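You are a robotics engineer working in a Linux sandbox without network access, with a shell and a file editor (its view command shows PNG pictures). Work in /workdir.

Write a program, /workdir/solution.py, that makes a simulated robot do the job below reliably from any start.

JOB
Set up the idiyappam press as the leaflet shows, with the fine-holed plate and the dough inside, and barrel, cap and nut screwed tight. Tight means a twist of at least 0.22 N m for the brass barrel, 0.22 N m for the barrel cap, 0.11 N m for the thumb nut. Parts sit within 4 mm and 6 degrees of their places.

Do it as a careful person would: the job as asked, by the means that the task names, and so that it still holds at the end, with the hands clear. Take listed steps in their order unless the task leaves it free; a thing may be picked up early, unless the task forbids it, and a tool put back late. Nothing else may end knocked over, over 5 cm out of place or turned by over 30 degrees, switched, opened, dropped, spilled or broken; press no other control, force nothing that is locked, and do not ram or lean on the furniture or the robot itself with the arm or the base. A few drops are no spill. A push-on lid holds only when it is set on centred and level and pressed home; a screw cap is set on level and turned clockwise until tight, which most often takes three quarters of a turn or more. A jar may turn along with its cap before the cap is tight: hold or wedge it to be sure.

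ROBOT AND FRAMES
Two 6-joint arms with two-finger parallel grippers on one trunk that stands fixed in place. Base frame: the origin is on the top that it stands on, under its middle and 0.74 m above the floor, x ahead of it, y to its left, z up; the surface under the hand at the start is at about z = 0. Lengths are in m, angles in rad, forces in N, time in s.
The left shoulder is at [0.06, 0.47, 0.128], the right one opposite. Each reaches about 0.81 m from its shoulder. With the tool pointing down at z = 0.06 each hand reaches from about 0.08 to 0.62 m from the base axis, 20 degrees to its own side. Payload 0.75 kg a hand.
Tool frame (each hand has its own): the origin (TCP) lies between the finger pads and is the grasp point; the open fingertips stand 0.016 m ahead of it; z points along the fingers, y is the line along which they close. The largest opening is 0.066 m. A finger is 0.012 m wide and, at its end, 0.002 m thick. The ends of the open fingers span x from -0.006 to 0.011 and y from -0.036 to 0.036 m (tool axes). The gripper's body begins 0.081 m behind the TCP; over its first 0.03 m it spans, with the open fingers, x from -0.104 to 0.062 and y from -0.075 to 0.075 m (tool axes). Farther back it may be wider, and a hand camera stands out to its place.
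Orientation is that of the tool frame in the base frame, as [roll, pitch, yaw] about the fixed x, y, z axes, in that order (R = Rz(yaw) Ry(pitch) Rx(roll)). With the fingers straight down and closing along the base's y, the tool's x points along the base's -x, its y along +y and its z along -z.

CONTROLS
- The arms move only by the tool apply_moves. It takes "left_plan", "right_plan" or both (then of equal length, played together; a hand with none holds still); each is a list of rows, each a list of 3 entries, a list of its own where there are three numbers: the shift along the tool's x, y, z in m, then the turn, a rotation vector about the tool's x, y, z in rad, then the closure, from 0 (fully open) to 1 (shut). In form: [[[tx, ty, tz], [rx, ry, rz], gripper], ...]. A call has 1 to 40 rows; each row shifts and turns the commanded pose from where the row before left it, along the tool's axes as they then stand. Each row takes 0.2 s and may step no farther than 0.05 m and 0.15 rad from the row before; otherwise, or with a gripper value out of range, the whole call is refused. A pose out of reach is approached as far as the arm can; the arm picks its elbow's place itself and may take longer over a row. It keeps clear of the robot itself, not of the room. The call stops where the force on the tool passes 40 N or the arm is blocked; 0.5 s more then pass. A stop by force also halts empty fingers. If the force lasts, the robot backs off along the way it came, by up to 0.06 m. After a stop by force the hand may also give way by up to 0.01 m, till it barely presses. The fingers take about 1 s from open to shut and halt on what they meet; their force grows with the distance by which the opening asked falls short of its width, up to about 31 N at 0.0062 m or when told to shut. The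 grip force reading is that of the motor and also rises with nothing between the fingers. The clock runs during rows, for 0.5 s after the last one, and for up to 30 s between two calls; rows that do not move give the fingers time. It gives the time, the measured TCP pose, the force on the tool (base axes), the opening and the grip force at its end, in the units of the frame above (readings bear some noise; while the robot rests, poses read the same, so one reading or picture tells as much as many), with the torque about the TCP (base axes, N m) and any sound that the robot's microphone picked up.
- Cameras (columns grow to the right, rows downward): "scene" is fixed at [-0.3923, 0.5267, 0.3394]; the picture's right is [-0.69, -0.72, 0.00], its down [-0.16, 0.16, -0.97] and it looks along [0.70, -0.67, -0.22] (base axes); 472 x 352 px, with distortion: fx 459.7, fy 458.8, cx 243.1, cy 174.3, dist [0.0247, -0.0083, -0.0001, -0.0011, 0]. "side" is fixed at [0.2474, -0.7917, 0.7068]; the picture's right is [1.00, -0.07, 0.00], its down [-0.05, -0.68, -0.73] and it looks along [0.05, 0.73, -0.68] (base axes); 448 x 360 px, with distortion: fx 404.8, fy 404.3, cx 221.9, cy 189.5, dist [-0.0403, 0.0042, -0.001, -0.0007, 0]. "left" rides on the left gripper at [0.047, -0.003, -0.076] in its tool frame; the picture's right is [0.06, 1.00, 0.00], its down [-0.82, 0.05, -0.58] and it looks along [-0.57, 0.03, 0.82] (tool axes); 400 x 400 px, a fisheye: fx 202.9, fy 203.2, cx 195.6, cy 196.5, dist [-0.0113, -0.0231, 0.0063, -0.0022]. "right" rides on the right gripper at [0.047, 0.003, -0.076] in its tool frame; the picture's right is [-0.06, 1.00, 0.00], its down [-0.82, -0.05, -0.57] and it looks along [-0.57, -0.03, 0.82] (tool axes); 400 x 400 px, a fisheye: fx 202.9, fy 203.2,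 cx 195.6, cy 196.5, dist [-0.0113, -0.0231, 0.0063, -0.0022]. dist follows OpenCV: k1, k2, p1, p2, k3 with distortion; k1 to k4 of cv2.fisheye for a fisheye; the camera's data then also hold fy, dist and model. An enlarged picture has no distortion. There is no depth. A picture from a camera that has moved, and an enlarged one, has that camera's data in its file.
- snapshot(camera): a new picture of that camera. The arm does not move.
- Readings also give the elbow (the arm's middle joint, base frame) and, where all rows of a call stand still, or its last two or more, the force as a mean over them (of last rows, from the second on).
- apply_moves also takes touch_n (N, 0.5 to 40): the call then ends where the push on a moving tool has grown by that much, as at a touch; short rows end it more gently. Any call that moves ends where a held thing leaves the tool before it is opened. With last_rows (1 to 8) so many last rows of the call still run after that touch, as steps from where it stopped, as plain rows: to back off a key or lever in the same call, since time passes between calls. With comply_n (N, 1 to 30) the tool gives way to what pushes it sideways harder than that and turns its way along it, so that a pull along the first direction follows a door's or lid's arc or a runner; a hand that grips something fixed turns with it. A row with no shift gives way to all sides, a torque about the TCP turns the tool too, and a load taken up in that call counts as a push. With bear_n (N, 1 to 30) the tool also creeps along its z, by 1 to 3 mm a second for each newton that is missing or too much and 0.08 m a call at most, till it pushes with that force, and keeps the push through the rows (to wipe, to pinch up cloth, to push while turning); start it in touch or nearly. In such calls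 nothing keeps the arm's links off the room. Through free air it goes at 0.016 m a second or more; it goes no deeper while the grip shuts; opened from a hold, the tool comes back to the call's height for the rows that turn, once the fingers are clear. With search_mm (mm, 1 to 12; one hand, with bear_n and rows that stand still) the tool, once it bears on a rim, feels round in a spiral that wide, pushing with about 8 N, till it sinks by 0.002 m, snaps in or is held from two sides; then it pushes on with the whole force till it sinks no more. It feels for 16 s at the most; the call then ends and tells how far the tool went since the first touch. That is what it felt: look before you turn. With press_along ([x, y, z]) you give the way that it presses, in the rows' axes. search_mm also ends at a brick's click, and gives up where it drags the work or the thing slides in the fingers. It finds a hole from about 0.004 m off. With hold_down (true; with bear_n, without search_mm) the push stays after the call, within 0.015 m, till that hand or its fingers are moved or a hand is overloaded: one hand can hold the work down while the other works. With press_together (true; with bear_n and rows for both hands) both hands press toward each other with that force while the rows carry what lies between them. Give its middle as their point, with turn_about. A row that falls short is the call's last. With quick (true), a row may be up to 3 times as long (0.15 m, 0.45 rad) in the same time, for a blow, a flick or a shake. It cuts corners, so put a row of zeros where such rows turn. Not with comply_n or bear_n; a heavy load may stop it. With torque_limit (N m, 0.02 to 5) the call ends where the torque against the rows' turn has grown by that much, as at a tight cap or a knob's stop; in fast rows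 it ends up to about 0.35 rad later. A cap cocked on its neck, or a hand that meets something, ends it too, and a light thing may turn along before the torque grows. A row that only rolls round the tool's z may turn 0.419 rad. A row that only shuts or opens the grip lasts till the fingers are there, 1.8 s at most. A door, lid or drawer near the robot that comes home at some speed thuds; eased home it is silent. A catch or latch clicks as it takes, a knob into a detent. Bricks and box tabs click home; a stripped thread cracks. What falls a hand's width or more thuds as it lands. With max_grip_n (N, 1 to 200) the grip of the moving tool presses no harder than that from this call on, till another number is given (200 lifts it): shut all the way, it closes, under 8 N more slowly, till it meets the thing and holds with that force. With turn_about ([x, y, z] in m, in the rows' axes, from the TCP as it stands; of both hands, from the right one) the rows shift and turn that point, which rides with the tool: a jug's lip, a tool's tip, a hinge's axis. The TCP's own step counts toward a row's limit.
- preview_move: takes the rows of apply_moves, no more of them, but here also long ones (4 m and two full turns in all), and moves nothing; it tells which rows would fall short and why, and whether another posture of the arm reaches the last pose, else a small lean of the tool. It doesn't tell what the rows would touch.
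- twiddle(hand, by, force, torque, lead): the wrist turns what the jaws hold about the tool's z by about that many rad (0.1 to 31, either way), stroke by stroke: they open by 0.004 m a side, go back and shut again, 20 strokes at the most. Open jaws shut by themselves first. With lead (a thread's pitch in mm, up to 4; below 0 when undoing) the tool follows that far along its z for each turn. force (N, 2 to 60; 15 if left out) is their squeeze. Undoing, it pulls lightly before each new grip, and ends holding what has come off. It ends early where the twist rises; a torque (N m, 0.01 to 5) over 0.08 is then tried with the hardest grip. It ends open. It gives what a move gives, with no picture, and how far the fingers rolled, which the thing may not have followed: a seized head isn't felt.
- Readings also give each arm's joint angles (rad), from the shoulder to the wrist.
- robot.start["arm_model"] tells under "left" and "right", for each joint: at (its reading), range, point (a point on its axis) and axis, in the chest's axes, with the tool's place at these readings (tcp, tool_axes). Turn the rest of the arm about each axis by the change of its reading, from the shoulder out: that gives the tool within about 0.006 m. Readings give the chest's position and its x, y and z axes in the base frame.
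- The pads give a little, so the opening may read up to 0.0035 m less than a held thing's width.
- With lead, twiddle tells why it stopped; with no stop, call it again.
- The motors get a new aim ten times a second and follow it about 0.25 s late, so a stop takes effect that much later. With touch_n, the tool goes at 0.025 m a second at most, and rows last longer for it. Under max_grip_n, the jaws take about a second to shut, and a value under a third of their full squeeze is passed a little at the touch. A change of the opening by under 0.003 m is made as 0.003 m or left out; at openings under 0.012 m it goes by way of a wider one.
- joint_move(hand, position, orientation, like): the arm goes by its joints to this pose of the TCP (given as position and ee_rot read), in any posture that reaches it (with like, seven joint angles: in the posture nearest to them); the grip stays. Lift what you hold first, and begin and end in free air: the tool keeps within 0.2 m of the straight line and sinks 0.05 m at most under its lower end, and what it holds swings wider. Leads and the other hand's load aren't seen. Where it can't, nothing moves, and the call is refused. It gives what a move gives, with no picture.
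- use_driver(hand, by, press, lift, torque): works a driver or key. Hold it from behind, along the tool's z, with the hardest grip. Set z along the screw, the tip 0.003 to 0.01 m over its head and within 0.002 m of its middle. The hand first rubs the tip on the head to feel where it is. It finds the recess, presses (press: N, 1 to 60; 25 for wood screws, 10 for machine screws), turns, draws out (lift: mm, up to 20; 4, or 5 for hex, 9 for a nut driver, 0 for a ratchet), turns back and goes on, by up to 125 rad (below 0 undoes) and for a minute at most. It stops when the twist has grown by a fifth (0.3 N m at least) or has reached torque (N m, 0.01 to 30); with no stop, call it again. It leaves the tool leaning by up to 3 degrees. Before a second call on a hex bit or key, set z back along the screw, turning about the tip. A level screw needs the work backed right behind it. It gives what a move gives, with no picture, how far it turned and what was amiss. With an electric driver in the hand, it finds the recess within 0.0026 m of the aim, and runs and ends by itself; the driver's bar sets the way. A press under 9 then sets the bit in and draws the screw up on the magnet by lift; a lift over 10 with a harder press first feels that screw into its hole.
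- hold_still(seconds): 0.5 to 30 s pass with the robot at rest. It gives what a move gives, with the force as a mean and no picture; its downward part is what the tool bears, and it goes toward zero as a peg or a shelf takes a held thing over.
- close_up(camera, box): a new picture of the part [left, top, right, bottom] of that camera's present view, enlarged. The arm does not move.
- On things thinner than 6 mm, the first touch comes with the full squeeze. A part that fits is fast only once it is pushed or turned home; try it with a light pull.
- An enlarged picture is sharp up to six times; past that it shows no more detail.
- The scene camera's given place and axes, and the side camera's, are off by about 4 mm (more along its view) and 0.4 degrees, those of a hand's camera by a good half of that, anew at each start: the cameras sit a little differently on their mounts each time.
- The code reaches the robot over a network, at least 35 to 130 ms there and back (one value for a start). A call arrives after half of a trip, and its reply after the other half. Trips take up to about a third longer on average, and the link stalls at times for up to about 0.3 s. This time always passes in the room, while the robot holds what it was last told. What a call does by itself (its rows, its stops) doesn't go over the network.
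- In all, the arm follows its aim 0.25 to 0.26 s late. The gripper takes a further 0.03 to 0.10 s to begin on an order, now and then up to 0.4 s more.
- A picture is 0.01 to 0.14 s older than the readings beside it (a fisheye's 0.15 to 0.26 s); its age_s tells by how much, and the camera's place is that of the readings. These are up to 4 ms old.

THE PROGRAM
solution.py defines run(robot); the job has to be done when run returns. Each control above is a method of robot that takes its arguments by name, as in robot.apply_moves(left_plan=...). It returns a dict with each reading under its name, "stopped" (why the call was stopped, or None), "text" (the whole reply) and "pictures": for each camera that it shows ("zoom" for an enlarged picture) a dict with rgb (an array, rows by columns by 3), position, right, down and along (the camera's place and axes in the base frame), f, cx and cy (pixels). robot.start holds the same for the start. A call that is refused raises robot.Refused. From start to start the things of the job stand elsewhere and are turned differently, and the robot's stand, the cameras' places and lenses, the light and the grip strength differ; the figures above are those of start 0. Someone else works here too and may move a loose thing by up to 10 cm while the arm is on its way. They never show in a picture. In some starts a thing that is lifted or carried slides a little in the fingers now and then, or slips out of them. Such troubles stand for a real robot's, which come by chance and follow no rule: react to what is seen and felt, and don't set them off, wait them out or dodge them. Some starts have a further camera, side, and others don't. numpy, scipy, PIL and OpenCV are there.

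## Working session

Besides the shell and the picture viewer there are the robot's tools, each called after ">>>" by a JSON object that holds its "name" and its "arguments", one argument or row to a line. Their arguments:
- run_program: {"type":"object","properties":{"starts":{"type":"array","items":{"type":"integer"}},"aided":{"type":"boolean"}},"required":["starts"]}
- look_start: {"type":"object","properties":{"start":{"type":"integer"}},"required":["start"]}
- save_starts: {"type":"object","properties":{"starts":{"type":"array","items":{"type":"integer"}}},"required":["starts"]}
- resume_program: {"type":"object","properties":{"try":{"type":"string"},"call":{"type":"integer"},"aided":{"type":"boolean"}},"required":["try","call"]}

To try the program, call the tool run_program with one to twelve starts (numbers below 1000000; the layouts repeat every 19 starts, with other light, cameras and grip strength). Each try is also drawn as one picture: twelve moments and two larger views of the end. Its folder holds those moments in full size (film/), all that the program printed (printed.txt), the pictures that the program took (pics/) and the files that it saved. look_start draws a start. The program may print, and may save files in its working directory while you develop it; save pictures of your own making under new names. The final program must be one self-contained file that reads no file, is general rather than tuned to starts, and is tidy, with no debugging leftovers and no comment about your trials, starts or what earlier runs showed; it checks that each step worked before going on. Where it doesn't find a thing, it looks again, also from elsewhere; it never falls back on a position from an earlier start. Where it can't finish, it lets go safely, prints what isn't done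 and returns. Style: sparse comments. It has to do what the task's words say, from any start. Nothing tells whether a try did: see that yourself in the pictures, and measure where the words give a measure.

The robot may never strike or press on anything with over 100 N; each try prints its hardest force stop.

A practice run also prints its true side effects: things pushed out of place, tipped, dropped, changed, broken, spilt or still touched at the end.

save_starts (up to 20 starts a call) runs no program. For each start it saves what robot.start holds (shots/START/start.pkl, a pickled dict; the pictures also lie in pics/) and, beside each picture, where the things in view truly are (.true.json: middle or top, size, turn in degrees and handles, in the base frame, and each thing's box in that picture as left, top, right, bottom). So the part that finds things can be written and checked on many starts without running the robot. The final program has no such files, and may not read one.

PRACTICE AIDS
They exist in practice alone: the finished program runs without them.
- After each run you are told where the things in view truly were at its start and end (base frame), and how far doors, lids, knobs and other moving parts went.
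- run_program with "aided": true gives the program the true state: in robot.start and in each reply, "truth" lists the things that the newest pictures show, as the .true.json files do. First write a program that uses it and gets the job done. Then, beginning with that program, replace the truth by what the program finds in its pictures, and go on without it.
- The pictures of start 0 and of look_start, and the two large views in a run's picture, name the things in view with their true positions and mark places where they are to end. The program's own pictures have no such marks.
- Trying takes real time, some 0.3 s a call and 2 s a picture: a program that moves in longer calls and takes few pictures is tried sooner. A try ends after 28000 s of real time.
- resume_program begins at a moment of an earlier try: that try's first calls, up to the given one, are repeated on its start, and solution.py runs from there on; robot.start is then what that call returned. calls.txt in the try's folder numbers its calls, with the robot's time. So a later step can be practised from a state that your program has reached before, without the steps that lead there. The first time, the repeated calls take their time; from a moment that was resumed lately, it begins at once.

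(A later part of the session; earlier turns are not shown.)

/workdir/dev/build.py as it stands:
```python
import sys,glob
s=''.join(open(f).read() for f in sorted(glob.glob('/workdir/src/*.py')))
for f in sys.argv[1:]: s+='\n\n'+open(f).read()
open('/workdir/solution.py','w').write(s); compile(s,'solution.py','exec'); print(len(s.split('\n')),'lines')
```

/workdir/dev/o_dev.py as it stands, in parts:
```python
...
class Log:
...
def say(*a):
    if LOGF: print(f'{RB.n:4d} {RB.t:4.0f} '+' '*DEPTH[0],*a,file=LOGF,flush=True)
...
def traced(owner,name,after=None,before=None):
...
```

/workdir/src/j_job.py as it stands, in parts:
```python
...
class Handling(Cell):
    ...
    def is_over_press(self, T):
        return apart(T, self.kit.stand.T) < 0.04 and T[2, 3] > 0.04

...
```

View /tmp/m.png

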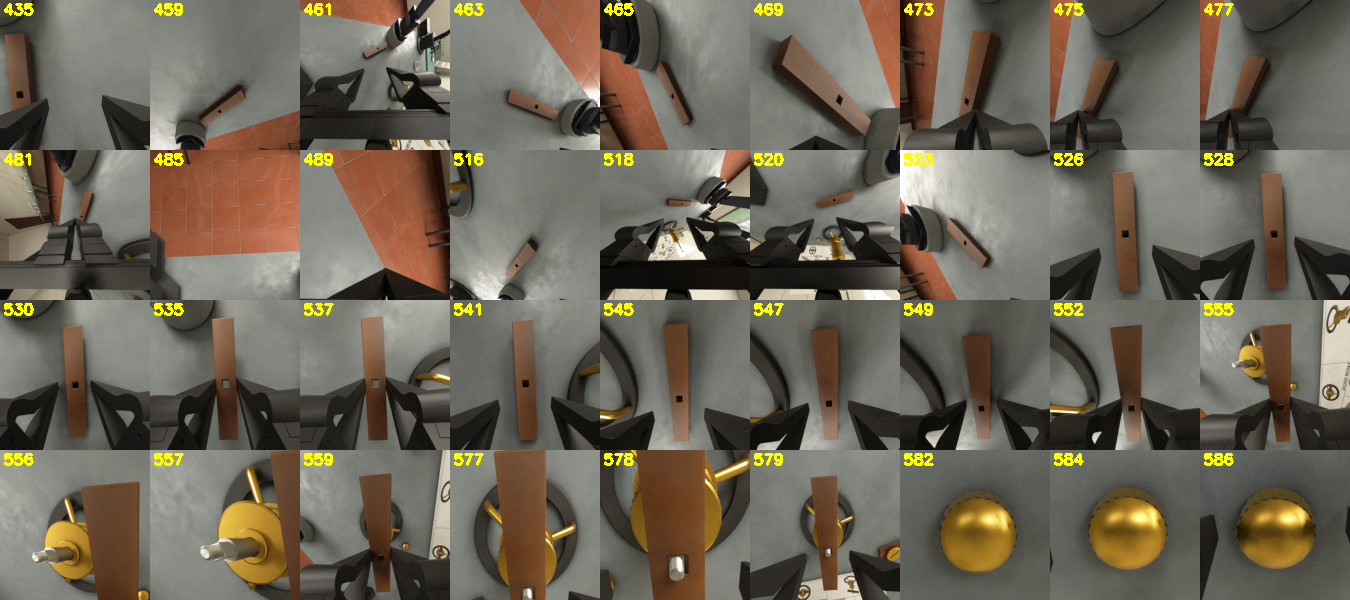

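>>> {"name": "run_program", "arguments": {
  "starts": [236,237,238,239,240,241,242,243,244,245,246,247],
  "aided": false
}}

```text
start 236: the program ran to its end; ended at 1290 s after 772 calls; force stops 0; side effects: none; picture: runs/099_start236/film.png
truly, at the start (base frame, m): press stand middle [0.276, 0.011, 0.036], turned -102.0 degrees; fine-holed plate middle [0.406, 0.279, 0.026], turned -93.0 degrees; dough roll middle [0.265, 0.39, 0.027], turned -75.0 degrees; brass plunger middle [0.426, -0.113, 0.053], turned -34.0 degrees; cross handle middle [0.213, -0.331, 0.008], turned -32.0 degrees; brass barrel middle [0.162, 0.207, 0.029], turned 140.0 degrees; barrel cap middle [0.221, -0.139, 0.012], turned -87.0 degrees; thumb nut middle [0.361, -0.241, 0.01], turned 86.0 degrees; slotted plate middle [0.401, 0.2, 0.026], turned -63.0 degrees; plate rest middle [0.406, 0.279, 0.011], turned -93.0 degrees; leaflet middle [0.615, 0.097, 0.133], turned -94.0 degrees; star plate middle [0.41, 0.359, 0.026], turned -93.0 degrees; steel saucer middle [0.265, 0.39, 0.006], turned -75.0 degrees
truly, at the end (base frame, m): press stand middle [0.297, -0.041, 0.036], turned -100.0 degrees; fine-holed plate middle [0.297, -0.041, 0.072], turned -64.0 degrees; dough roll middle [0.295, -0.041, 0.098], turned -49.0 degrees; brass plunger middle [0.297, -0.042, 0.172], turned -39.0 degrees; cross handle middle [0.297, -0.042, 0.205], turned -40.0 degrees; brass barrel middle [0.297, -0.041, 0.1], turned -142.0 degrees; barrel cap middle [0.297, -0.041, 0.14], turned 171.0 degrees; thumb nut middle [0.297, -0.042, 0.223], turned 168.0 degrees; steel saucer middle [0.265, 0.39, 0.006], turned -75.0 degrees; star plate middle [0.41, 0.359,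 0.026], turned -93.0 degrees; plate rest middle [0.406, 0.279, 0.011], turned -93.0 degrees; slotted plate middle [0.401, 0.2, 0.026], turned -63.0 degrees; steel canister middle [0.69, 0.62, 0.068], turned -76.0 degrees
Trouble: the stand is not where it was.
Trouble: the right arm fell short (stopped in row 5 (right hand): the held thing left the tool; the commanded pose is now the measured one).
The press is set up.

start 237: the program ran to its end; ended at 1111 s after 768 calls; force stops 0; side effects: none; picture: runs/099_start237/film.png
truly, at the start (base frame, m): press stand middle [0.162, 0.047, 0.036], turned -76.0 degrees; fine-holed plate middle [0.409, 0.255, 0.026], turned -84.0 degrees; dough roll middle [0.287, 0.21, 0.027], turned -91.0 degrees; brass plunger middle [0.459, -0.371, 0.053], turned -97.0 degrees; cross handle middle [0.295, -0.099, 0.008], turned 2.0 degrees; brass barrel middle [0.341, -0.018, 0.029], turned -50.0 degrees; barrel cap middle [0.203, -0.221, 0.012], turned 19.0 degrees; thumb nut middle [0.349, -0.409, 0.01], turned -14.0 degrees; slotted plate middle [0.418, 0.176, 0.026], turned -54.0 degrees; steel saucer middle [0.287, 0.21, 0.006], turned -91.0 degrees; plate rest middle [0.409, 0.255, 0.011], turned -84.0 degrees; star plate middle [0.4, 0.335, 0.026], turned -84.0 degrees; leaflet middle [0.596, -0.094, 0.133], turned -87.0 degrees
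truly, at the end (base frame, m): press stand middle [0.188, 0.063, 0.036], turned -76.0 degrees; fine-holed plate middle [0.188, 0.063, 0.072], turned -19.0 degrees; dough roll middle [0.187, 0.062, 0.099], turned -37.0 degrees; brass plunger middle [0.188, 0.063, 0.173], turned 106.0 degrees; cross handle middle [0.188, 0.063, 0.207], turned -76.0 degrees; brass barrel middle [0.188, 0.063, 0.1], turned 132.0 degrees; barrel cap middle [0.188, 0.063, 0.14], turned -56.0 degrees; thumb nut middle [0.188, 0.063, 0.224], turned 82.0 degrees; star plate middle [0.4, 0.335, 0.026], turned -84.0 degrees; plate rest middle [0.409, 0.255, 0.011], turned -84.0 degrees; steel saucer middle [0.287, 0.21, 0.006], turned -91.0 degrees; steel canister middle [0.64, 0.57, 0.068], turned -76.0 degrees; slotted plate middle [0.418, 0.176, 0.026], turned -54.0 degrees
The press is set up.

start 238: the program ran to its end; ended at 1141 s after 719 calls; force stops 0; side effects: none; picture: runs/099_start238/film.png
truly, at the start (base frame, m): press stand middle [0.229, -0.105, 0.036], turned -178.0 degrees; fine-holed plate middle [0.279, 0.178, 0.026], turned -90.0 degrees; dough roll middle [0.059, 0.225, 0.027], turned -61.0 degrees; brass plunger middle [0.035, -0.298, 0.053], turned 178.0 degrees; cross handle middle [0.217, -0.359, 0.008], turned -175.0 degrees; brass barrel middle [0.11, 0.077, 0.029], turned -167.0 degrees; barrel cap middle [0.074, -0.127, 0.012], turned 30.0 degrees; thumb nut middle [0.262, -0.271, 0.01], turned 148.0 degrees; steel canister middle [0.54, 0.52, 0.068], turned -76.0 degrees; star plate middle [0.279, 0.258, 0.026], turned -90.0 degrees; plate rest middle [0.279, 0.178, 0.011], turned -90.0 degrees; leaflet middle [0.467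, -0.009, 0.133], turned -93.0 degrees
truly, at the end (base frame, m): press stand middle [0.227, -0.106, 0.036], turned -177.0 degrees; fine-holed plate middle [0.228, -0.106, 0.072], turned -44.0 degrees; dough roll middle [0.226, -0.106, 0.098], turned 16.0 degrees; brass plunger middle [0.228, -0.105, 0.173], turned -179.0 degrees; cross handle middle [0.228, -0.106, 0.207], turned 2.0 degrees; brass barrel middle [0.227, -0.106, 0.1], turned -123.0 degrees; barrel cap middle [0.227, -0.106, 0.14], turned 135.0 degrees; thumb nut middle [0.228, -0.105, 0.224], turned 103.0 degrees; steel canister middle [0.54, 0.52, 0.068], turned -76.0 degrees; star plate middle [0.279, 0.258, 0.026], turned -90.0 degrees; plate rest middle [0.279, 0.178, 0.011], turned -90.0 degrees; steel saucer middle [0.059, 0.225, 0.006], turned -61.0 degrees
The press is set up.

start 239: the program ran to its end; ended at 1006 s after 674 calls; force stops 0; side effects: none; picture: runs/099_start239/film.png
truly, at the start (base frame, m): press stand middle [0.2, 0.04, 0.036], turned -77.0 degrees; fine-holed plate middle [0.354, 0.24, 0.026], turned -94.0 degrees; dough roll middle [0.159, 0.341, 0.027], turned -84.0 degrees; brass plunger middle [0.143, -0.321, 0.053], turned -7.0 degrees; cross handle middle [0.334, -0.183, 0.008], turned -3.0 degrees; brass barrel middle [0.229, 0.203, 0.029], turned 162.0 degrees; barrel cap middle [0.153, -0.124, 0.012], turned 37.0 degrees; thumb nut middle [0.23, -0.131, 0.01], turned -14.0 degrees; slotted plate middle [0.348, 0.16, 0.026], turned -64.0 degrees; plate rest middle [0.354, 0.24, 0.011], turned -94.0 degrees; leaflet middle [0.524, 0.072, 0.133], turned -84.0 degrees; star plate middle [0.359, 0.32, 0.026], turned -94.0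 degrees; steel saucer middle [0.159, 0.341, 0.006], turned -84.0 degrees
truly, at the end (base frame, m): press stand middle [0.2, 0.04, 0.036], turned -77.0 degrees; fine-holed plate middle [0.2, 0.04, 0.072], turned -75.0 degrees; dough roll middle [0.201, 0.041, 0.098], turned 21.0 degrees; brass plunger middle [0.2, 0.041, 0.173], turned 104.0 degrees; cross handle middle [0.2, 0.041, 0.207], turned -77.0 degrees; brass barrel middle [0.2, 0.04, 0.1], turned -128.0 degrees; barrel cap middle [0.2, 0.04, 0.14], turned -156.0 degrees; thumb nut middle [0.2, 0.041, 0.224], turned 112.0 degrees; star plate middle [0.359, 0.32, 0.026], turned -94.0 degrees; steel saucer middle [0.159, 0.341, 0.006], turned -84.0 degrees; plate rest middle [0.354, 0.24, 0.011], turned -94.0 degrees; slotted plate middle [0.348, 0.16, 0.026], turned -64.0 degrees
The press is set up.

start 240: the program ran to its end; ended at 1237 s after 728 calls; force stops 0; side effects: none; picture: runs/099_start240/film.png
truly, at the start (base frame, m): press stand middle [0.258, -0.102, 0.036], turned 91.0 degrees; fine-holed plate middle [0.327, 0.138, 0.026], turned -86.0 degrees; dough roll middle [0.081, 0.272, 0.027], turned -108.0 degrees; brass plunger middle [0.191, -0.254, 0.053], turned -81.0 degrees; cross handle middle [0.331, -0.227, 0.008], turned 175.0 degrees; brass barrel middle [0.181, 0.082, 0.029], turned 9.0 degrees; barrel cap middle [0.36, -0.338, 0.012], turned 42.0 degrees; thumb nut middle [0.098, -0.281, 0.01], turned -91.0 degrees; slotted plate middle [0.333, 0.058, 0.026], turned -56.0 degrees; plate rest middle [0.327, 0.138, 0.011], turned -86.0 degrees; star plate middle [0.32, 0.217, 0.026], turned -86.0 degrees; leaflet middle [0.534, -0.151, 0.133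], turned -87.0 degrees; steel saucer middle [0.081, 0.272, 0.006], turned -108.0 degrees
truly, at the end (base frame, m): press stand middle [0.258, -0.102, 0.036], turned 91.0 degrees; fine-holed plate middle [0.258, -0.102, 0.072], turned -15.0 degrees; dough roll middle [0.257, -0.103, 0.098], turned -9.0 degrees; brass plunger middle [0.258, -0.102, 0.173], turned -91.0 degrees; cross handle middle [0.258, -0.102, 0.207], turned -89.0 degrees; brass barrel middle [0.258, -0.102, 0.1], turned -54.0 degrees; barrel cap middle [0.258, -0.102, 0.14], turned -124.0 degrees; thumb nut middle [0.258, -0.102, 0.224], turned 41.0 degrees; steel canister middle [0.59, 0.52, 0.068], turned -76.0 degrees; star plate middle [0.32, 0.217, 0.026], turned -86.0 degrees; steel saucer middle [0.081, 0.272, 0.006], turned -108.0 degrees; plate rest middle [0.327, 0.138, 0.011], turned -86.0 degrees
Trouble: the left arm fell short (stopped in row 5 (left hand): the held thing left the tool; the commanded pose is now the measured one).
Trouble: the left arm fell short (stopped in row 5 (left hand): the held thing left the tool; the commanded pose is now the measured one).
The press is set up.

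start 241: the program ran to its end; ended at 1208 s after 757 calls; force stops 0; side effects: none; picture: runs/099_start241/film.png
truly, at the start (base frame, m): press stand middle [0.258, -0.046, 0.036], turned -74.0 degrees; fine-holed plate middle [0.429, 0.246, 0.026], turned -101.0 degrees; dough roll middle [0.242, 0.265, 0.027], turned -88.0 degrees; brass plunger middle [0.264, -0.483, 0.053], turned -143.0 degrees; cross handle middle [0.251, -0.258, 0.008], turned 27.0 degrees; brass barrel middle [0.317, 0.143, 0.029], turned 3.0 degrees; barrel cap middle [0.439, -0.116, 0.012], turned 104.0 degrees; thumb nut middle [0.321, -0.351, 0.01], turned 44.0 degrees; slotted plate middle [0.413, 0.167, 0.026], turned -71.0 degrees; steel saucer middle [0.242, 0.265, 0.006], turned -88.0 degrees; leaflet middle [0.648, -0.165, 0.133], turned -91.0 degrees; plate rest middle [0.429, 0.246, 0.011], turned -101.0 degrees; star plate middle [0.445, 0.324, 0.026], turned -101.0 degrees
truly, at the end (base frame, m): press stand middle [0.257, -0.046, 0.036], turned -75.0 degrees; fine-holed plate middle [0.257, -0.045, 0.072], turned 50.0 degrees; dough roll middle [0.257, -0.046, 0.096], turned 110.0 degrees; brass plunger middle [0.257, -0.045, 0.169], turned 74.0 degrees; cross handle middle [0.256, -0.045, 0.203], turned -15.0 degrees; brass barrel middle [0.257, -0.046, 0.1], turned -120.0 degrees; barrel cap middle [0.257, -0.046, 0.14], turned -118.0 degrees; thumb nut middle [0.257, -0.045, 0.22], turned 58.0 degrees; star plate middle [0.445, 0.324, 0.026], turned -101.0 degrees; steel saucer middle [0.242, 0.266, 0.006], turned -88.0 degrees; plate rest middle [0.429, 0.246, 0.011], turned -101.0 degrees; slotted plate middle [0.413, 0.167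, 0.026], turned -71.0 degrees; steel canister middle [0.69, 0.52, 0.068], turned -76.0 degrees
Trouble: the nut is not seen on the press.
The press is set up.

start 242: the program ran to its end; ended at 1145 s after 732 calls; force stops 0; side effects: none; picture: runs/099_start242/film.png
truly, at the start (base frame, m): press stand middle [0.287, 0.013, 0.036], turned 94.0 degrees; fine-holed plate middle [0.464, 0.237, 0.026], turned -83.0 degrees; dough roll middle [0.272, 0.248, 0.027], turned -72.0 degrees; brass plunger middle [0.439, -0.252, 0.053], turned 102.0 degrees; cross handle middle [0.435, -0.354, 0.008], turned -155.0 degrees; brass barrel middle [0.405, 0.472, 0.029], turned 75.0 degrees; barrel cap middle [0.279, -0.21, 0.012], turned -177.0 degrees; thumb nut middle [0.252, -0.389, 0.01], turned -164.0 degrees; slotted plate middle [0.473, 0.157, 0.026], turned -53.0 degrees; steel saucer middle [0.272, 0.248, 0.006], turned -72.0 degrees; plate rest middle [0.464, 0.237, 0.011], turned -83.0 degrees; leaflet middle [0.657, -0.039, 0.133], turned -91.0 degrees; star plate middle [0.454, 0.316, 0.026], turned -83.0 degrees
truly, at the end (base frame, m): press stand middle [0.277, 0.042, 0.036], turned 89.0 degrees; fine-holed plate middle [0.277, 0.042, 0.072], turned -151.0 degrees; dough roll middle [0.278, 0.041, 0.098], turned 18.0 degrees; brass plunger middle [0.277, 0.042, 0.173], turned 149.0 degrees; cross handle middle [0.276, 0.041, 0.207], turned 149.0 degrees; brass barrel middle [0.277, 0.042, 0.1], turned -117.0 degrees; barrel cap middle [0.277, 0.042, 0.14], turned -40.0 degrees; thumb nut middle [0.277, 0.042, 0.224], turned -52.0 degrees; star plate middle [0.454, 0.316, 0.026], turned -83.0 degrees; steel saucer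 middle [0.272, 0.249, 0.006], turned -72.0 degrees; plate rest middle [0.464, 0.237, 0.011], turned -83.0 degrees; steel canister middle [0.69, 0.62, 0.068], turned -76.0 degrees; slotted plate middle [0.473, 0.157, 0.026], turned -53.0 degrees
The press is set up.

start 243: the program ran to its end; ended at 1143 s after 761 calls; force stops 0; side effects: none; picture: runs/099_start243/film.png
truly, at the start (base frame, m): press stand middle [0.186, -0.031, 0.036], turned 105.0 degrees; fine-holed plate middle [0.292, 0.232, 0.026], turned -105.0 degrees; dough roll middle [0.102, 0.309, 0.027], turned -110.0 degrees; brass plunger middle [0.185, -0.215, 0.053], turned 26.0 degrees; cross handle middle [0.258, -0.302, 0.008], turned 99.0 degrees; brass barrel middle [0.125, 0.122, 0.029], turned -6.0 degrees; barrel cap middle [0.08, -0.259, 0.012], turned -73.0 degrees; thumb nut middle [-0.006, -0.356, 0.01], turned 56.0 degrees; leaflet middle [0.494, -0.085, 0.133], turned -92.0 degrees; slotted plate middle [0.272, 0.154, 0.026], turned -75.0 degrees; plate rest middle [0.292, 0.232, 0.011], turned -105.0 degrees; star plate middle [0.313, 0.309, 0.026], turned -105.0 degrees; steel saucer middle [0.102, 0.309, 0.006], turned -110.0 degrees
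truly, at the end (base frame, m): press stand middle [0.186, -0.031, 0.036], turned 104.0 degrees; fine-holed plate middle [0.186, -0.031, 0.072], turned -60.0 degrees; dough roll middle [0.188, -0.03, 0.098], turned -20.0 degrees; brass plunger middle [0.186, -0.031, 0.173], turned 101.0 degrees; cross handle middle [0.186, -0.032, 0.207], turned -77.0 degrees; brass barrel middle [0.186, -0.031, 0.1], turned -135.0 degrees; barrel cap middle [0.186, -0.031, 0.14], turned 137.0 degrees; thumb nut middle [0.186, -0.031, 0.224], turned -2.0 degrees; star plate middle [0.313, 0.309, 0.026], turned -105.0 degrees; steel canister middle [0.54, 0.57, 0.068], turned -76.0 degrees; plate rest middle [0.292, 0.232, 0.011], turned -105.0 degrees; steel saucer middle [0.102, 0.309, 0.006], turned -110.0 degrees; slotted plate middle [0.272, 0.154, 0.026], turned -75.0 degrees
The press is set up.

start 244: the program ran to its end; ended at 1064 s after 708 calls; force stops 0; side effects: none; picture: runs/099_start244/film.png
truly, at the start (base frame, m): press stand middle [0.326, -0.054, 0.036], turned 3.0 degrees; fine-holed plate middle [0.446, 0.208, 0.026], turned -81.0 degrees; dough roll middle [0.246, 0.287, 0.027], turned -100.0 degrees; brass plunger middle [0.393, -0.31, 0.053], turned 36.0 degrees; cross handle middle [0.118, -0.108, 0.008], turned -78.0 degrees; brass barrel middle [0.25, 0.134, 0.029], turned 35.0 degrees; barrel cap middle [0.253, -0.395, 0.012], turned 25.0 degrees; thumb nut middle [0.403, -0.181, 0.01], turned -147.0 degrees; slotted plate middle [0.459, 0.129, 0.026], turned -51.0 degrees; plate rest middle [0.446, 0.208, 0.011], turned -81.0 degrees; star plate middle [0.433, 0.287, 0.026], turned -81.0 degrees; steel saucer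 middle [0.246, 0.287, 0.006], turned -100.0 degrees; leaflet middle [0.612, -0.13, 0.133], turned -90.0 degrees
truly, at the end (base frame, m): press stand middle [0.317, -0.067, 0.036], turned 5.0 degrees; fine-holed plate middle [0.316, -0.067, 0.072], turned -16.0 degrees; dough roll middle [0.317, -0.067, 0.098], turned -16.0 degrees; brass plunger middle [0.317, -0.068, 0.173], turned 154.0 degrees; cross handle middle [0.317, -0.068, 0.207], turned 65.0 degrees; brass barrel middle [0.317, -0.067, 0.1], turned -106.0 degrees; barrel cap middle [0.317, -0.067, 0.14], turned 86.0 degrees; thumb nut middle [0.317, -0.068, 0.224], turned 36.0 degrees; steel saucer middle [0.246, 0.287, 0.006], turned -100.0 degrees; star plate middle [0.433, 0.287, 0.026], turned -81.0 degrees; plate rest middle [0.446, 0.208, 0.011], turned -81.0 degrees; steel canister middle [0.69, 0.52, 0.068], turned -76.0 degrees
The press is set up.

start 245: the program ran to its end; ended at 1172 s after 706 calls; force stops 0; side effects: none; picture: runs/099_start245/film.png
truly, at the start (base frame, m): press stand middle [0.332, 0.069, 0.036], turned -104.0 degrees; fine-holed plate middle [0.428, 0.301, 0.026], turned -103.0 degrees; dough roll middle [0.215, 0.354, 0.027], turned -69.0 degrees; brass plunger middle [0.371, -0.292, 0.053], turned 175.0 degrees; cross handle middle [0.411, -0.172, 0.008], turned 51.0 degrees; brass barrel middle [0.166, 0.192, 0.029], turned -47.0 degrees; barrel cap middle [0.362, -0.386, 0.012], turned -137.0 degrees; thumb nut middle [0.184, -0.182, 0.01], turned 48.0 degrees; slotted plate middle [0.41, 0.223, 0.026], turned -73.0 degrees; plate rest middle [0.428, 0.301, 0.011], turned -103.0 degrees; steel saucer middle [0.215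, 0.354, 0.006], turned -69.0 degrees; star plate middle [0.446, 0.379, 0.026], turned -103.0 degrees; leaflet middle [0.647, -0.049, 0.133], turned -88.0 degrees
truly, at the end (base frame, m): press stand middle [0.332, 0.069, 0.036], turned -104.0 degrees; fine-holed plate middle [0.331, 0.068, 0.072], turned 0.0 degrees; dough roll middle [0.333, 0.068, 0.098], turned 175.0 degrees; brass plunger middle [0.331, 0.069, 0.173], turned 46.0 degrees; cross handle middle [0.33, 0.069, 0.207], turned 136.0 degrees; brass barrel middle [0.332, 0.069, 0.1], turned -135.0 degrees; barrel cap middle [0.332, 0.069, 0.14], turned 56.0 degrees; thumb nut middle [0.331, 0.069, 0.224], turned 156.0 degrees; star plate middle [0.446, 0.379, 0.026], turned -103.0 degrees; steel saucer middle [0.215, 0.354, 0.006], turned -69.0 degrees; plate rest middle [0.428, 0.301, 0.011], turned -103.0 degrees; slotted plate middle [0.41, 0.223, 0.026], turned -73.0 degrees; steel canister middle [0.69, 0.62, 0.068], turned -76.0 degrees
Trouble: the left arm fell short (stopped in row 5 (left hand): the held thing left the tool; the commanded pose is now the measured one).
The press is set up.

start 246: the program ran to its end; ended at 1254 s after 756 calls; force stops 0; side effects: none; picture: runs/099_start246/film.png
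truly, at the start (base frame, m): press stand middle [0.39, -0.024, 0.036], turned -55.0 degrees; fine-holed plate middle [0.434, 0.297, 0.026], turned -89.0 degrees; dough roll middle [0.277, 0.319, 0.027], turned -111.0 degrees; brass plunger middle [0.158, -0.037, 0.053], turned 67.0 degrees; cross handle middle [0.394, -0.316, 0.008], turned 89.0 degrees; brass barrel middle [0.261, 0.197, 0.029], turned -164.0 degrees; barrel cap middle [0.192, -0.242, 0.012], turned 115.0 degrees; thumb nut middle [0.467, -0.172, 0.01], turned -89.0 degrees; slotted plate middle [0.435, 0.217, 0.026], turned -59.0 degrees; plate rest middle [0.434, 0.297, 0.011], turned -89.0 degrees; steel saucer middle [0.277, 0.319, 0.006], turned -111.0 degrees; leaflet middle [0.641, -0.019, 0.133], turned -86.0 degrees; star plate middle [0.433, 0.377, 0.026], turned -89.0 degrees
truly, at the end (base frame, m): press stand middle [0.285, -0.088, 0.036], turned -50.0 degrees; fine-holed plate middle [0.285, -0.088, 0.072], turned 21.0 degrees; dough roll middle [0.285, -0.088, 0.098], turned 109.0 degrees; brass plunger middle [0.284, -0.088, 0.173], turned 160.0 degrees; cross handle middle [0.285, -0.088, 0.207], turned -110.0 degrees; brass barrel middle [0.285, -0.088, 0.1], turned -110.0 degrees; barrel cap middle [0.285, -0.088, 0.14], turned -122.0 degrees; thumb nut middle [0.284, -0.088, 0.224], turned -151.0 degrees; star plate middle [0.433, 0.377, 0.026], turned -89.0 degrees; steel saucer middle [0.276, 0.319, 0.006], turned -111.0 degrees; plate rest middle [0.434, 0.297, 0.011], turned -89.0 degrees; slotted plate middle [0.435, 0.217, 0.026], turned -59.0 degrees; steel canister middle [0.69, 0.62, 0.068], turned -76.0 degrees
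Trouble: the stand is not where it was.
The press is set up.

start 247: the program ran to its end; ended at 1115 s after 669 calls; force stops 0; side effects: none; picture: runs/099_start247/film.png
truly, at the start (base frame, m): press stand middle [0.288, -0.08, 0.036], turned -119.0 degrees; fine-holed plate middle [0.415, 0.178, 0.026], turned -92.0 degrees; dough roll middle [0.211, 0.284, 0.027], turned -58.0 degrees; brass plunger middle [0.253, -0.29, 0.053], turned 158.0 degrees; cross handle middle [0.438, -0.178, 0.008], turned -89.0 degrees; brass barrel middle [0.24, 0.124, 0.029], turned 37.0 degrees; barrel cap middle [0.287, -0.397, 0.012], turned 59.0 degrees; thumb nut middle [0.537, -0.312, 0.01], turned -102.0 degrees; slotted plate middle [0.413, 0.098, 0.026], turned -62.0 degrees; plate rest middle [0.415, 0.178, 0.011], turned -92.0 degrees; star plate middle [0.418, 0.258, 0.026], turned -92.0 degrees; leaflet middle [0.645, -0.022, 0.133], turned -84.0 degrees; steel saucer middle [0.211, 0.284, 0.006], turned -58.0 degrees
truly, at the end (base frame, m): press stand middle [0.288, -0.08, 0.036], turned -118.0 degrees; fine-holed plate middle [0.287, -0.08, 0.072], turned 165.0 degrees; dough roll middle [0.288, -0.079, 0.098], turned -5.0 degrees; brass plunger middle [0.287, -0.08, 0.173], turned 152.0 degrees; cross handle middle [0.288, -0.08, 0.207], turned 62.0 degrees; brass barrel middle [0.288, -0.08, 0.1], turned -102.0 degrees; barrel cap middle [0.288, -0.08, 0.14], turned -13.0 degrees; thumb nut middle [0.287, -0.08, 0.224], turned 8.0 degrees; steel saucer middle [0.211, 0.284, 0.006], turned -58.0 degrees; star plate middle [0.418, 0.258, 0.026], turned -92.0 degrees; plate rest middle [0.415, 0.178, 0.011], turned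 -92.0 degrees; steel canister middle [0.69, 0.52, 0.068], turned -76.0 degrees
Trouble: the nut is not seen on the press.
The press is set up.
```

```bash
cd /workdir; python3 - <<'E'
import cv2,glob,numpy as np,json
for r in ('099_start241','099_start247'):
    L=[l.split() for l in open(f'runs/{r}/calls.txt')]
    s=''.join({'apply_moves':'.','close_up':'z','snapshot':'S','joint_move':'J','preview_move':'p'}.get(l[3],'?') for l in L if l[0].isdigit())
    n=len(s); print(r,n)
    for i in range(500,n,50): print(i+1,s[i:i+50])
r='099_start241'
f=sorted(glob.glob(f'runs/{r}/pics/*zoom.png'),key=lambda x:int(x.split('/')[-1].split('_')[0]))[-54:]
ims=[]
for x in f:
    im=cv2.resize(cv2.imread(x),(150,150)); cv2.putText(im,x.split('/')[-1][:3],(3,14),0,0.5,(0,255,255),2); ims.append(im)
cv2.imwrite('/tmp/m.png',np.vstack([np.hstack(ims[i:i+9]) for i in range(0,len(ims),9)]))
E
```

```text
099_start241 757
501 S.S..S.S.S.S.z...z.z.z......z.z.z..z..........z...
551 .....z........z..........z......J...z........J...J
601 ..zzz.z.........zzz..z.z.z....z......J...z........
651 J...J..zzzzzz.z.......zzzzzz.z.......zzzzzz.z.....
701 ..zzzzzz.z.......zzzzzz.z..........zzzzzz.z.......
751 .zzz...
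099_start247 669
501 z.....J...z........J...J..zzz.z....S.S.S.S..S.S.S.
551 S.z...z.z.z.....z.z.z...z....J...z....J...J..zzz.z
601 ........zzz..z.z.z......z....J...z.....J...J..zzzz
651 zz.z.........zzz...
```

View /tmp/m.png

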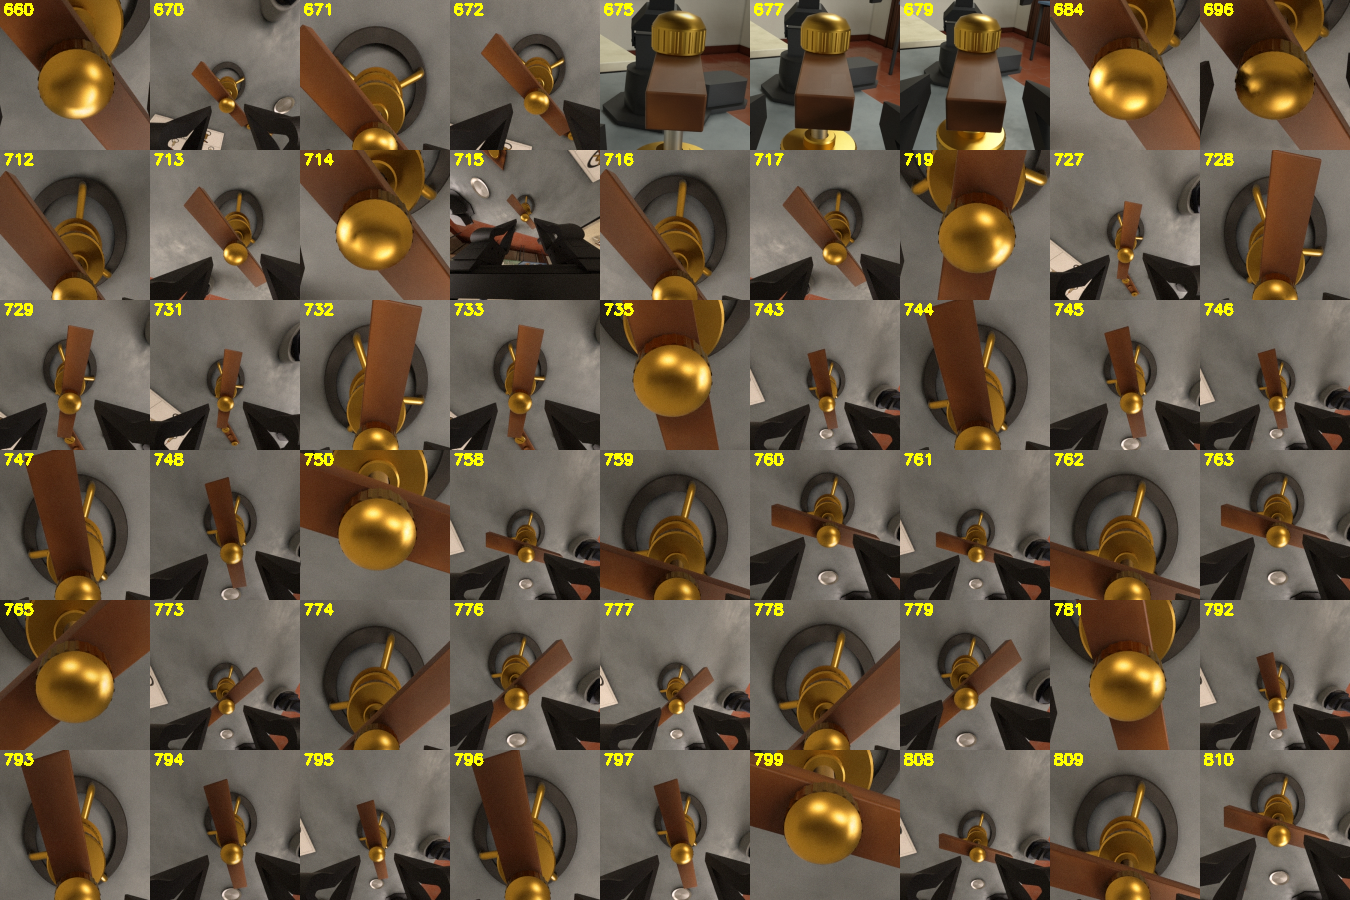

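```bash
cd /workdir; cat > dev/o_z.py <<'E'
ZLAST={}
_add0=Log._add
def _add1(s,n,k,r):
    _add0(s,n,k,r)
    if LOGF and JOB and JOB.kit.plunger in JOB.fitted and r.get('truth'):
        z={nm:round(s.truth[nm]['centre'][2]*1e3,1) for nm in('dough roll','brass plunger') if nm in s.truth}
        if z!=ZLAST: ZLAST.clear(); ZLAST.update(z); say('HEIGHT',z,s.truth['dough roll'].get('size'),'tilt',s.truth['dough roll'].get('tilt'))
    if LOGF and JOB and n=='apply_moves' and JOB.kit.plunger in JOB.fitted:
        h='left' if 'left_plan' in k else 'right'; a=JOB.arms[h=='right']
        if JOB.is_over_press(a.tool) and r[h+'_position'][2]<0.25: say(f"   {h} z{r[h+'_position'][2]*1e3:.1f} Fz{r[h+'_ft_force'][2]} w{r[h+'_gripper_width']*1e3:.0f} rows{len(k[h+'_plan'])}")
Log._add=_add1
traced(Job,'find_square')
E
python3 dev/build.py dev/o_dev.py dev/o_z.py
```

```text
2298 lines
```

>>> {"name": "run_program", "arguments": {
  "starts": [241,213,236,247,222],
  "aided": true
}}

```text
start 241: the program ran to its end; ended at 1051 s after 671 calls; force stops 0; side effects: none; picture: runs/100_start241/film.png
truly, at the start (base frame, m): press stand middle [0.258, -0.046, 0.036], turned -74.0 degrees; fine-holed plate middle [0.429, 0.246, 0.026], turned -101.0 degrees; dough roll middle [0.242, 0.265, 0.027], turned -88.0 degrees; brass plunger middle [0.264, -0.483, 0.053], turned -143.0 degrees; cross handle middle [0.251, -0.258, 0.008], turned 27.0 degrees; brass barrel middle [0.317, 0.143, 0.029], turned 3.0 degrees; barrel cap middle [0.439, -0.116, 0.012], turned 104.0 degrees; thumb nut middle [0.321, -0.351, 0.01], turned 44.0 degrees; slotted plate middle [0.413, 0.167, 0.026], turned -71.0 degrees; steel saucer middle [0.242, 0.265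, 0.006], turned -88.0 degrees; leaflet middle [0.648, -0.165, 0.133], turned -91.0 degrees; plate rest middle [0.429, 0.246, 0.011], turned -101.0 degrees; star plate middle [0.445, 0.324, 0.026], turned -101.0 degrees
truly, at the end (base frame, m): press stand middle [0.258, -0.046, 0.036], turned -74.0 degrees; fine-holed plate middle [0.257, -0.046, 0.072], turned 45.0 degrees; dough roll middle [0.259, -0.045, 0.098], turned 108.0 degrees; brass plunger middle [0.257, -0.047, 0.173], turned 15.0 degrees; cross handle middle [0.257, -0.047, 0.207], turned -74.0 degrees; brass barrel middle [0.258, -0.046, 0.1], turned -120.0 degrees; barrel cap middle [0.258, -0.046, 0.14], turned -122.0 degrees; thumb nut middle [0.257, -0.047, 0.224], turned 10.0 degrees; star plate middle [0.445, 0.324, 0.026], turned -101.0 degrees; steel saucer middle [0.242, 0.265, 0.006], turned -88.0 degrees; plate rest middle [0.429, 0.246, 0.011], turned -101.0 degrees; slotted plate middle [0.413, 0.167, 0.026], turned -71.0 degrees; steel canister middle [0.69, 0.52, 0.068], turned -76.0 degrees
left to do: [] calls 671 t 1051 cpu 122

start 213: the program ran to its end; ended at 1001 s after 692 calls; force stops 0; side effects: none; picture: runs/100_start213/film.png
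truly, at the start (base frame, m): press stand middle [0.234, 0.031, 0.036], turned 131.0 degrees; fine-holed plate middle [0.366, 0.3, 0.026], turned -93.0 degrees; dough roll middle [0.247, 0.365, 0.027], turned -91.0 degrees; brass plunger middle [0.121, -0.147, 0.053], turned 55.0 degrees; cross handle middle [0.186, -0.241, 0.008], turned -150.0 degrees; brass barrel middle [0.073, 0.209, 0.04], turned -71.0 degrees; barrel cap middle [0.366, -0.195, 0.012], turned 124.0 degrees; thumb nut middle [0.085, -0.069, 0.01], turned 110.0 degrees; slotted plate middle [0.361, 0.22, 0.026], turned -63.0 degrees; plate rest middle [0.366, 0.3, 0.011], turned -93.0 degrees; leaflet middle [0.546, -0.04, 0.133], turned -94.0 degrees; star plate middle [0.37, 0.38, 0.026], turned -93.0 degrees; steel saucer middle [0.247, 0.365, 0.006], turned -91.0 degrees
truly, at the end (base frame, m): press stand middle [0.235, 0.031, 0.036], turned 131.0 degrees; fine-holed plate middle [0.235, 0.031, 0.072], turned -31.0 degrees; dough roll middle [0.236, 0.029, 0.098], turned -48.0 degrees; brass plunger middle [0.234, 0.031, 0.173], turned -19.0 degrees; cross handle middle [0.234, 0.031, 0.206], turned -109.0 degrees; brass barrel middle [0.235, 0.031, 0.1], turned 154.0 degrees; barrel cap middle [0.235, 0.031, 0.14], turned -40.0 degrees; thumb nut middle [0.234, 0.031, 0.224], turned 16.0 degrees; star plate middle [0.37, 0.38, 0.026], turned -93.0 degrees; steel saucer middle [0.247, 0.365, 0.006], turned -91.0 degrees; plate rest middle [0.366, 0.3, 0.011], turned -93.0 degrees; steel canister middle [0.59, 0.62, 0.068], turned -76.0 degrees; slotted plate middle [0.361, 0.22, 0.026], turned -63.0 degrees
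left to do: [] calls 692 t 1001 cpu 91

start 236: the program ran to its end; ended at 1107 s after 745 calls; force stops 0; side effects: none; picture: runs/100_start236/film.png
truly, at the start (base frame, m): press stand middle [0.276, 0.011, 0.036], turned -102.0 degrees; fine-holed plate middle [0.406, 0.279, 0.026], turned -93.0 degrees; dough roll middle [0.265, 0.39, 0.027], turned -75.0 degrees; brass plunger middle [0.426, -0.113, 0.053], turned -34.0 degrees; cross handle middle [0.213, -0.331, 0.008], turned -32.0 degrees; brass barrel middle [0.162, 0.207, 0.029], turned 140.0 degrees; barrel cap middle [0.221, -0.139, 0.012], turned -87.0 degrees; thumb nut middle [0.361, -0.241, 0.01], turned 86.0 degrees; slotted plate middle [0.401, 0.2, 0.026], turned -63.0 degrees; plate rest middle [0.406, 0.279, 0.011], turned -93.0 degrees; leaflet middle [0.615, 0.097, 0.133], turned -94.0 degrees; star plate middle [0.41, 0.359, 0.026], turned -93.0 degrees; steel saucer middle [0.265, 0.39, 0.006], turned -75.0 degrees
truly, at the end (base frame, m): press stand middle [0.263, 0.034, 0.036], turned -104.0 degrees; fine-holed plate middle [0.264, 0.034, 0.072], turned -105.0 degrees; dough roll middle [0.264, 0.033, 0.098], turned -17.0 degrees; brass plunger middle [0.263, 0.034, 0.173], turned 137.0 degrees; cross handle middle [0.263, 0.034, 0.207], turned -44.0 degrees; brass barrel middle [0.263, 0.034, 0.1], turned -115.0 degrees; barrel cap middle [0.263, 0.034, 0.14], turned -164.0 degrees; thumb nut middle [0.263, 0.034, 0.224], turned 27.0 degrees; steel saucer middle [0.265, 0.39, 0.006], turned -75.0 degrees; star plate middle [0.41, 0.359, 0.026], turned -93.0 degrees; plate rest middle [0.406, 0.279, 0.011], turned -93.0 degrees; slotted plate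 middle [0.401, 0.2, 0.026], turned -63.0 degrees; steel canister middle [0.69, 0.62, 0.068], turned -76.0 degrees
left to do: [] calls 745 t 1107 cpu 102

start 247: the program ran to its end; ended at 995 s after 611 calls; force stops 0; side effects: none; picture: runs/100_start247/film.png
truly, at the start (base frame, m): press stand middle [0.288, -0.08, 0.036], turned -119.0 degrees; fine-holed plate middle [0.415, 0.178, 0.026], turned -92.0 degrees; dough roll middle [0.211, 0.284, 0.027], turned -58.0 degrees; brass plunger middle [0.253, -0.29, 0.053], turned 158.0 degrees; cross handle middle [0.438, -0.178, 0.008], turned -89.0 degrees; brass barrel middle [0.24, 0.124, 0.029], turned 37.0 degrees; barrel cap middle [0.287, -0.397, 0.012], turned 59.0 degrees; thumb nut middle [0.537, -0.312, 0.01], turned -102.0 degrees; slotted plate middle [0.413, 0.098, 0.026], turned -62.0 degrees; plate rest middle [0.415, 0.178, 0.011], turned -92.0 degrees; star plate middle [0.418, 0.258, 0.026], turned -92.0 degrees; leaflet middle [0.645, -0.022, 0.133], turned -84.0 degrees; steel saucer middle [0.211, 0.284, 0.006], turned -58.0 degrees
truly, at the end (base frame, m): press stand middle [0.288, -0.08, 0.036], turned -119.0 degrees; fine-holed plate middle [0.287, -0.08, 0.072], turned -91.0 degrees; dough roll middle [0.287, -0.08, 0.098], turned -10.0 degrees; brass plunger middle [0.287, -0.08, 0.173], turned 151.0 degrees; cross handle middle [0.288, -0.081, 0.207], turned 61.0 degrees; brass barrel middle [0.288, -0.08, 0.1], turned -104.0 degrees; barrel cap middle [0.288, -0.08, 0.14], turned -13.0 degrees; thumb nut middle [0.287, -0.08, 0.224], turned -128.0 degrees; steel saucer middle [0.211, 0.284, 0.006], turned -58.0 degrees; star plate middle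 [0.418, 0.258, 0.026], turned -92.0 degrees; plate rest middle [0.415, 0.178, 0.011], turned -92.0 degrees; steel canister middle [0.69, 0.52, 0.068], turned -76.0 degrees
left to do: [] calls 611 t 995 cpu 90

start 222: the program ran to its end; ended at 970 s after 620 calls; force stops 0; side effects: none; picture: runs/100_start222/film.png
truly, at the start (base frame, m): press stand middle [0.258, -0.046, 0.036], turned -74.0 degrees; fine-holed plate middle [0.429, 0.246, 0.026], turned -101.0 degrees; dough roll middle [0.242, 0.265, 0.027], turned -88.0 degrees; brass plunger middle [0.264, -0.483, 0.053], turned -143.0 degrees; cross handle middle [0.251, -0.258, 0.008], turned 27.0 degrees; brass barrel middle [0.317, 0.143, 0.029], turned 3.0 degrees; barrel cap middle [0.439, -0.116, 0.012], turned 104.0 degrees; thumb nut middle [0.321, -0.351, 0.01], turned 44.0 degrees; slotted plate middle [0.413, 0.167, 0.026], turned -71.0 degrees; plate rest middle [0.429, 0.246, 0.011], turned -101.0 degrees; steel saucer middle [0.242, 0.265, 0.006], turned -88.0 degrees; star plate middle [0.445, 0.324, 0.026], turned -101.0 degrees; leaflet middle [0.648, -0.165, 0.133], turned -91.0 degrees
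truly, at the end (base frame, m): press stand middle [0.258, -0.046, 0.036], turned -74.0 degrees; fine-holed plate middle [0.258, -0.047, 0.072], turned 0.0 degrees; dough roll middle [0.259, -0.045, 0.098], turned 112.0 degrees; brass plunger middle [0.258, -0.047, 0.173], turned 135.0 degrees; cross handle middle [0.258, -0.047, 0.207], turned 46.0 degrees; brass barrel middle [0.258, -0.046, 0.1], turned -119.0 degrees; barrel cap middle [0.258, -0.046, 0.14], turned -119.0 degrees; thumb nut middle [0.258, -0.047, 0.224], turned 74.0 degrees; star plate middle [0.445, 0.324, 0.026], turned -101.0 degrees; steel saucer middle [0.242, 0.265, 0.006], turned -88.0 degrees; plate rest middle [0.429, 0.246, 0.011], turned -101.0 degrees; slotted plate middle [0.413, 0.167, 0.026], turned -71.0 degrees; steel canister middle [0.69, 0.52, 0.068], turned -76.0 degrees
left to do: [] calls 620 t 970 cpu 70
```

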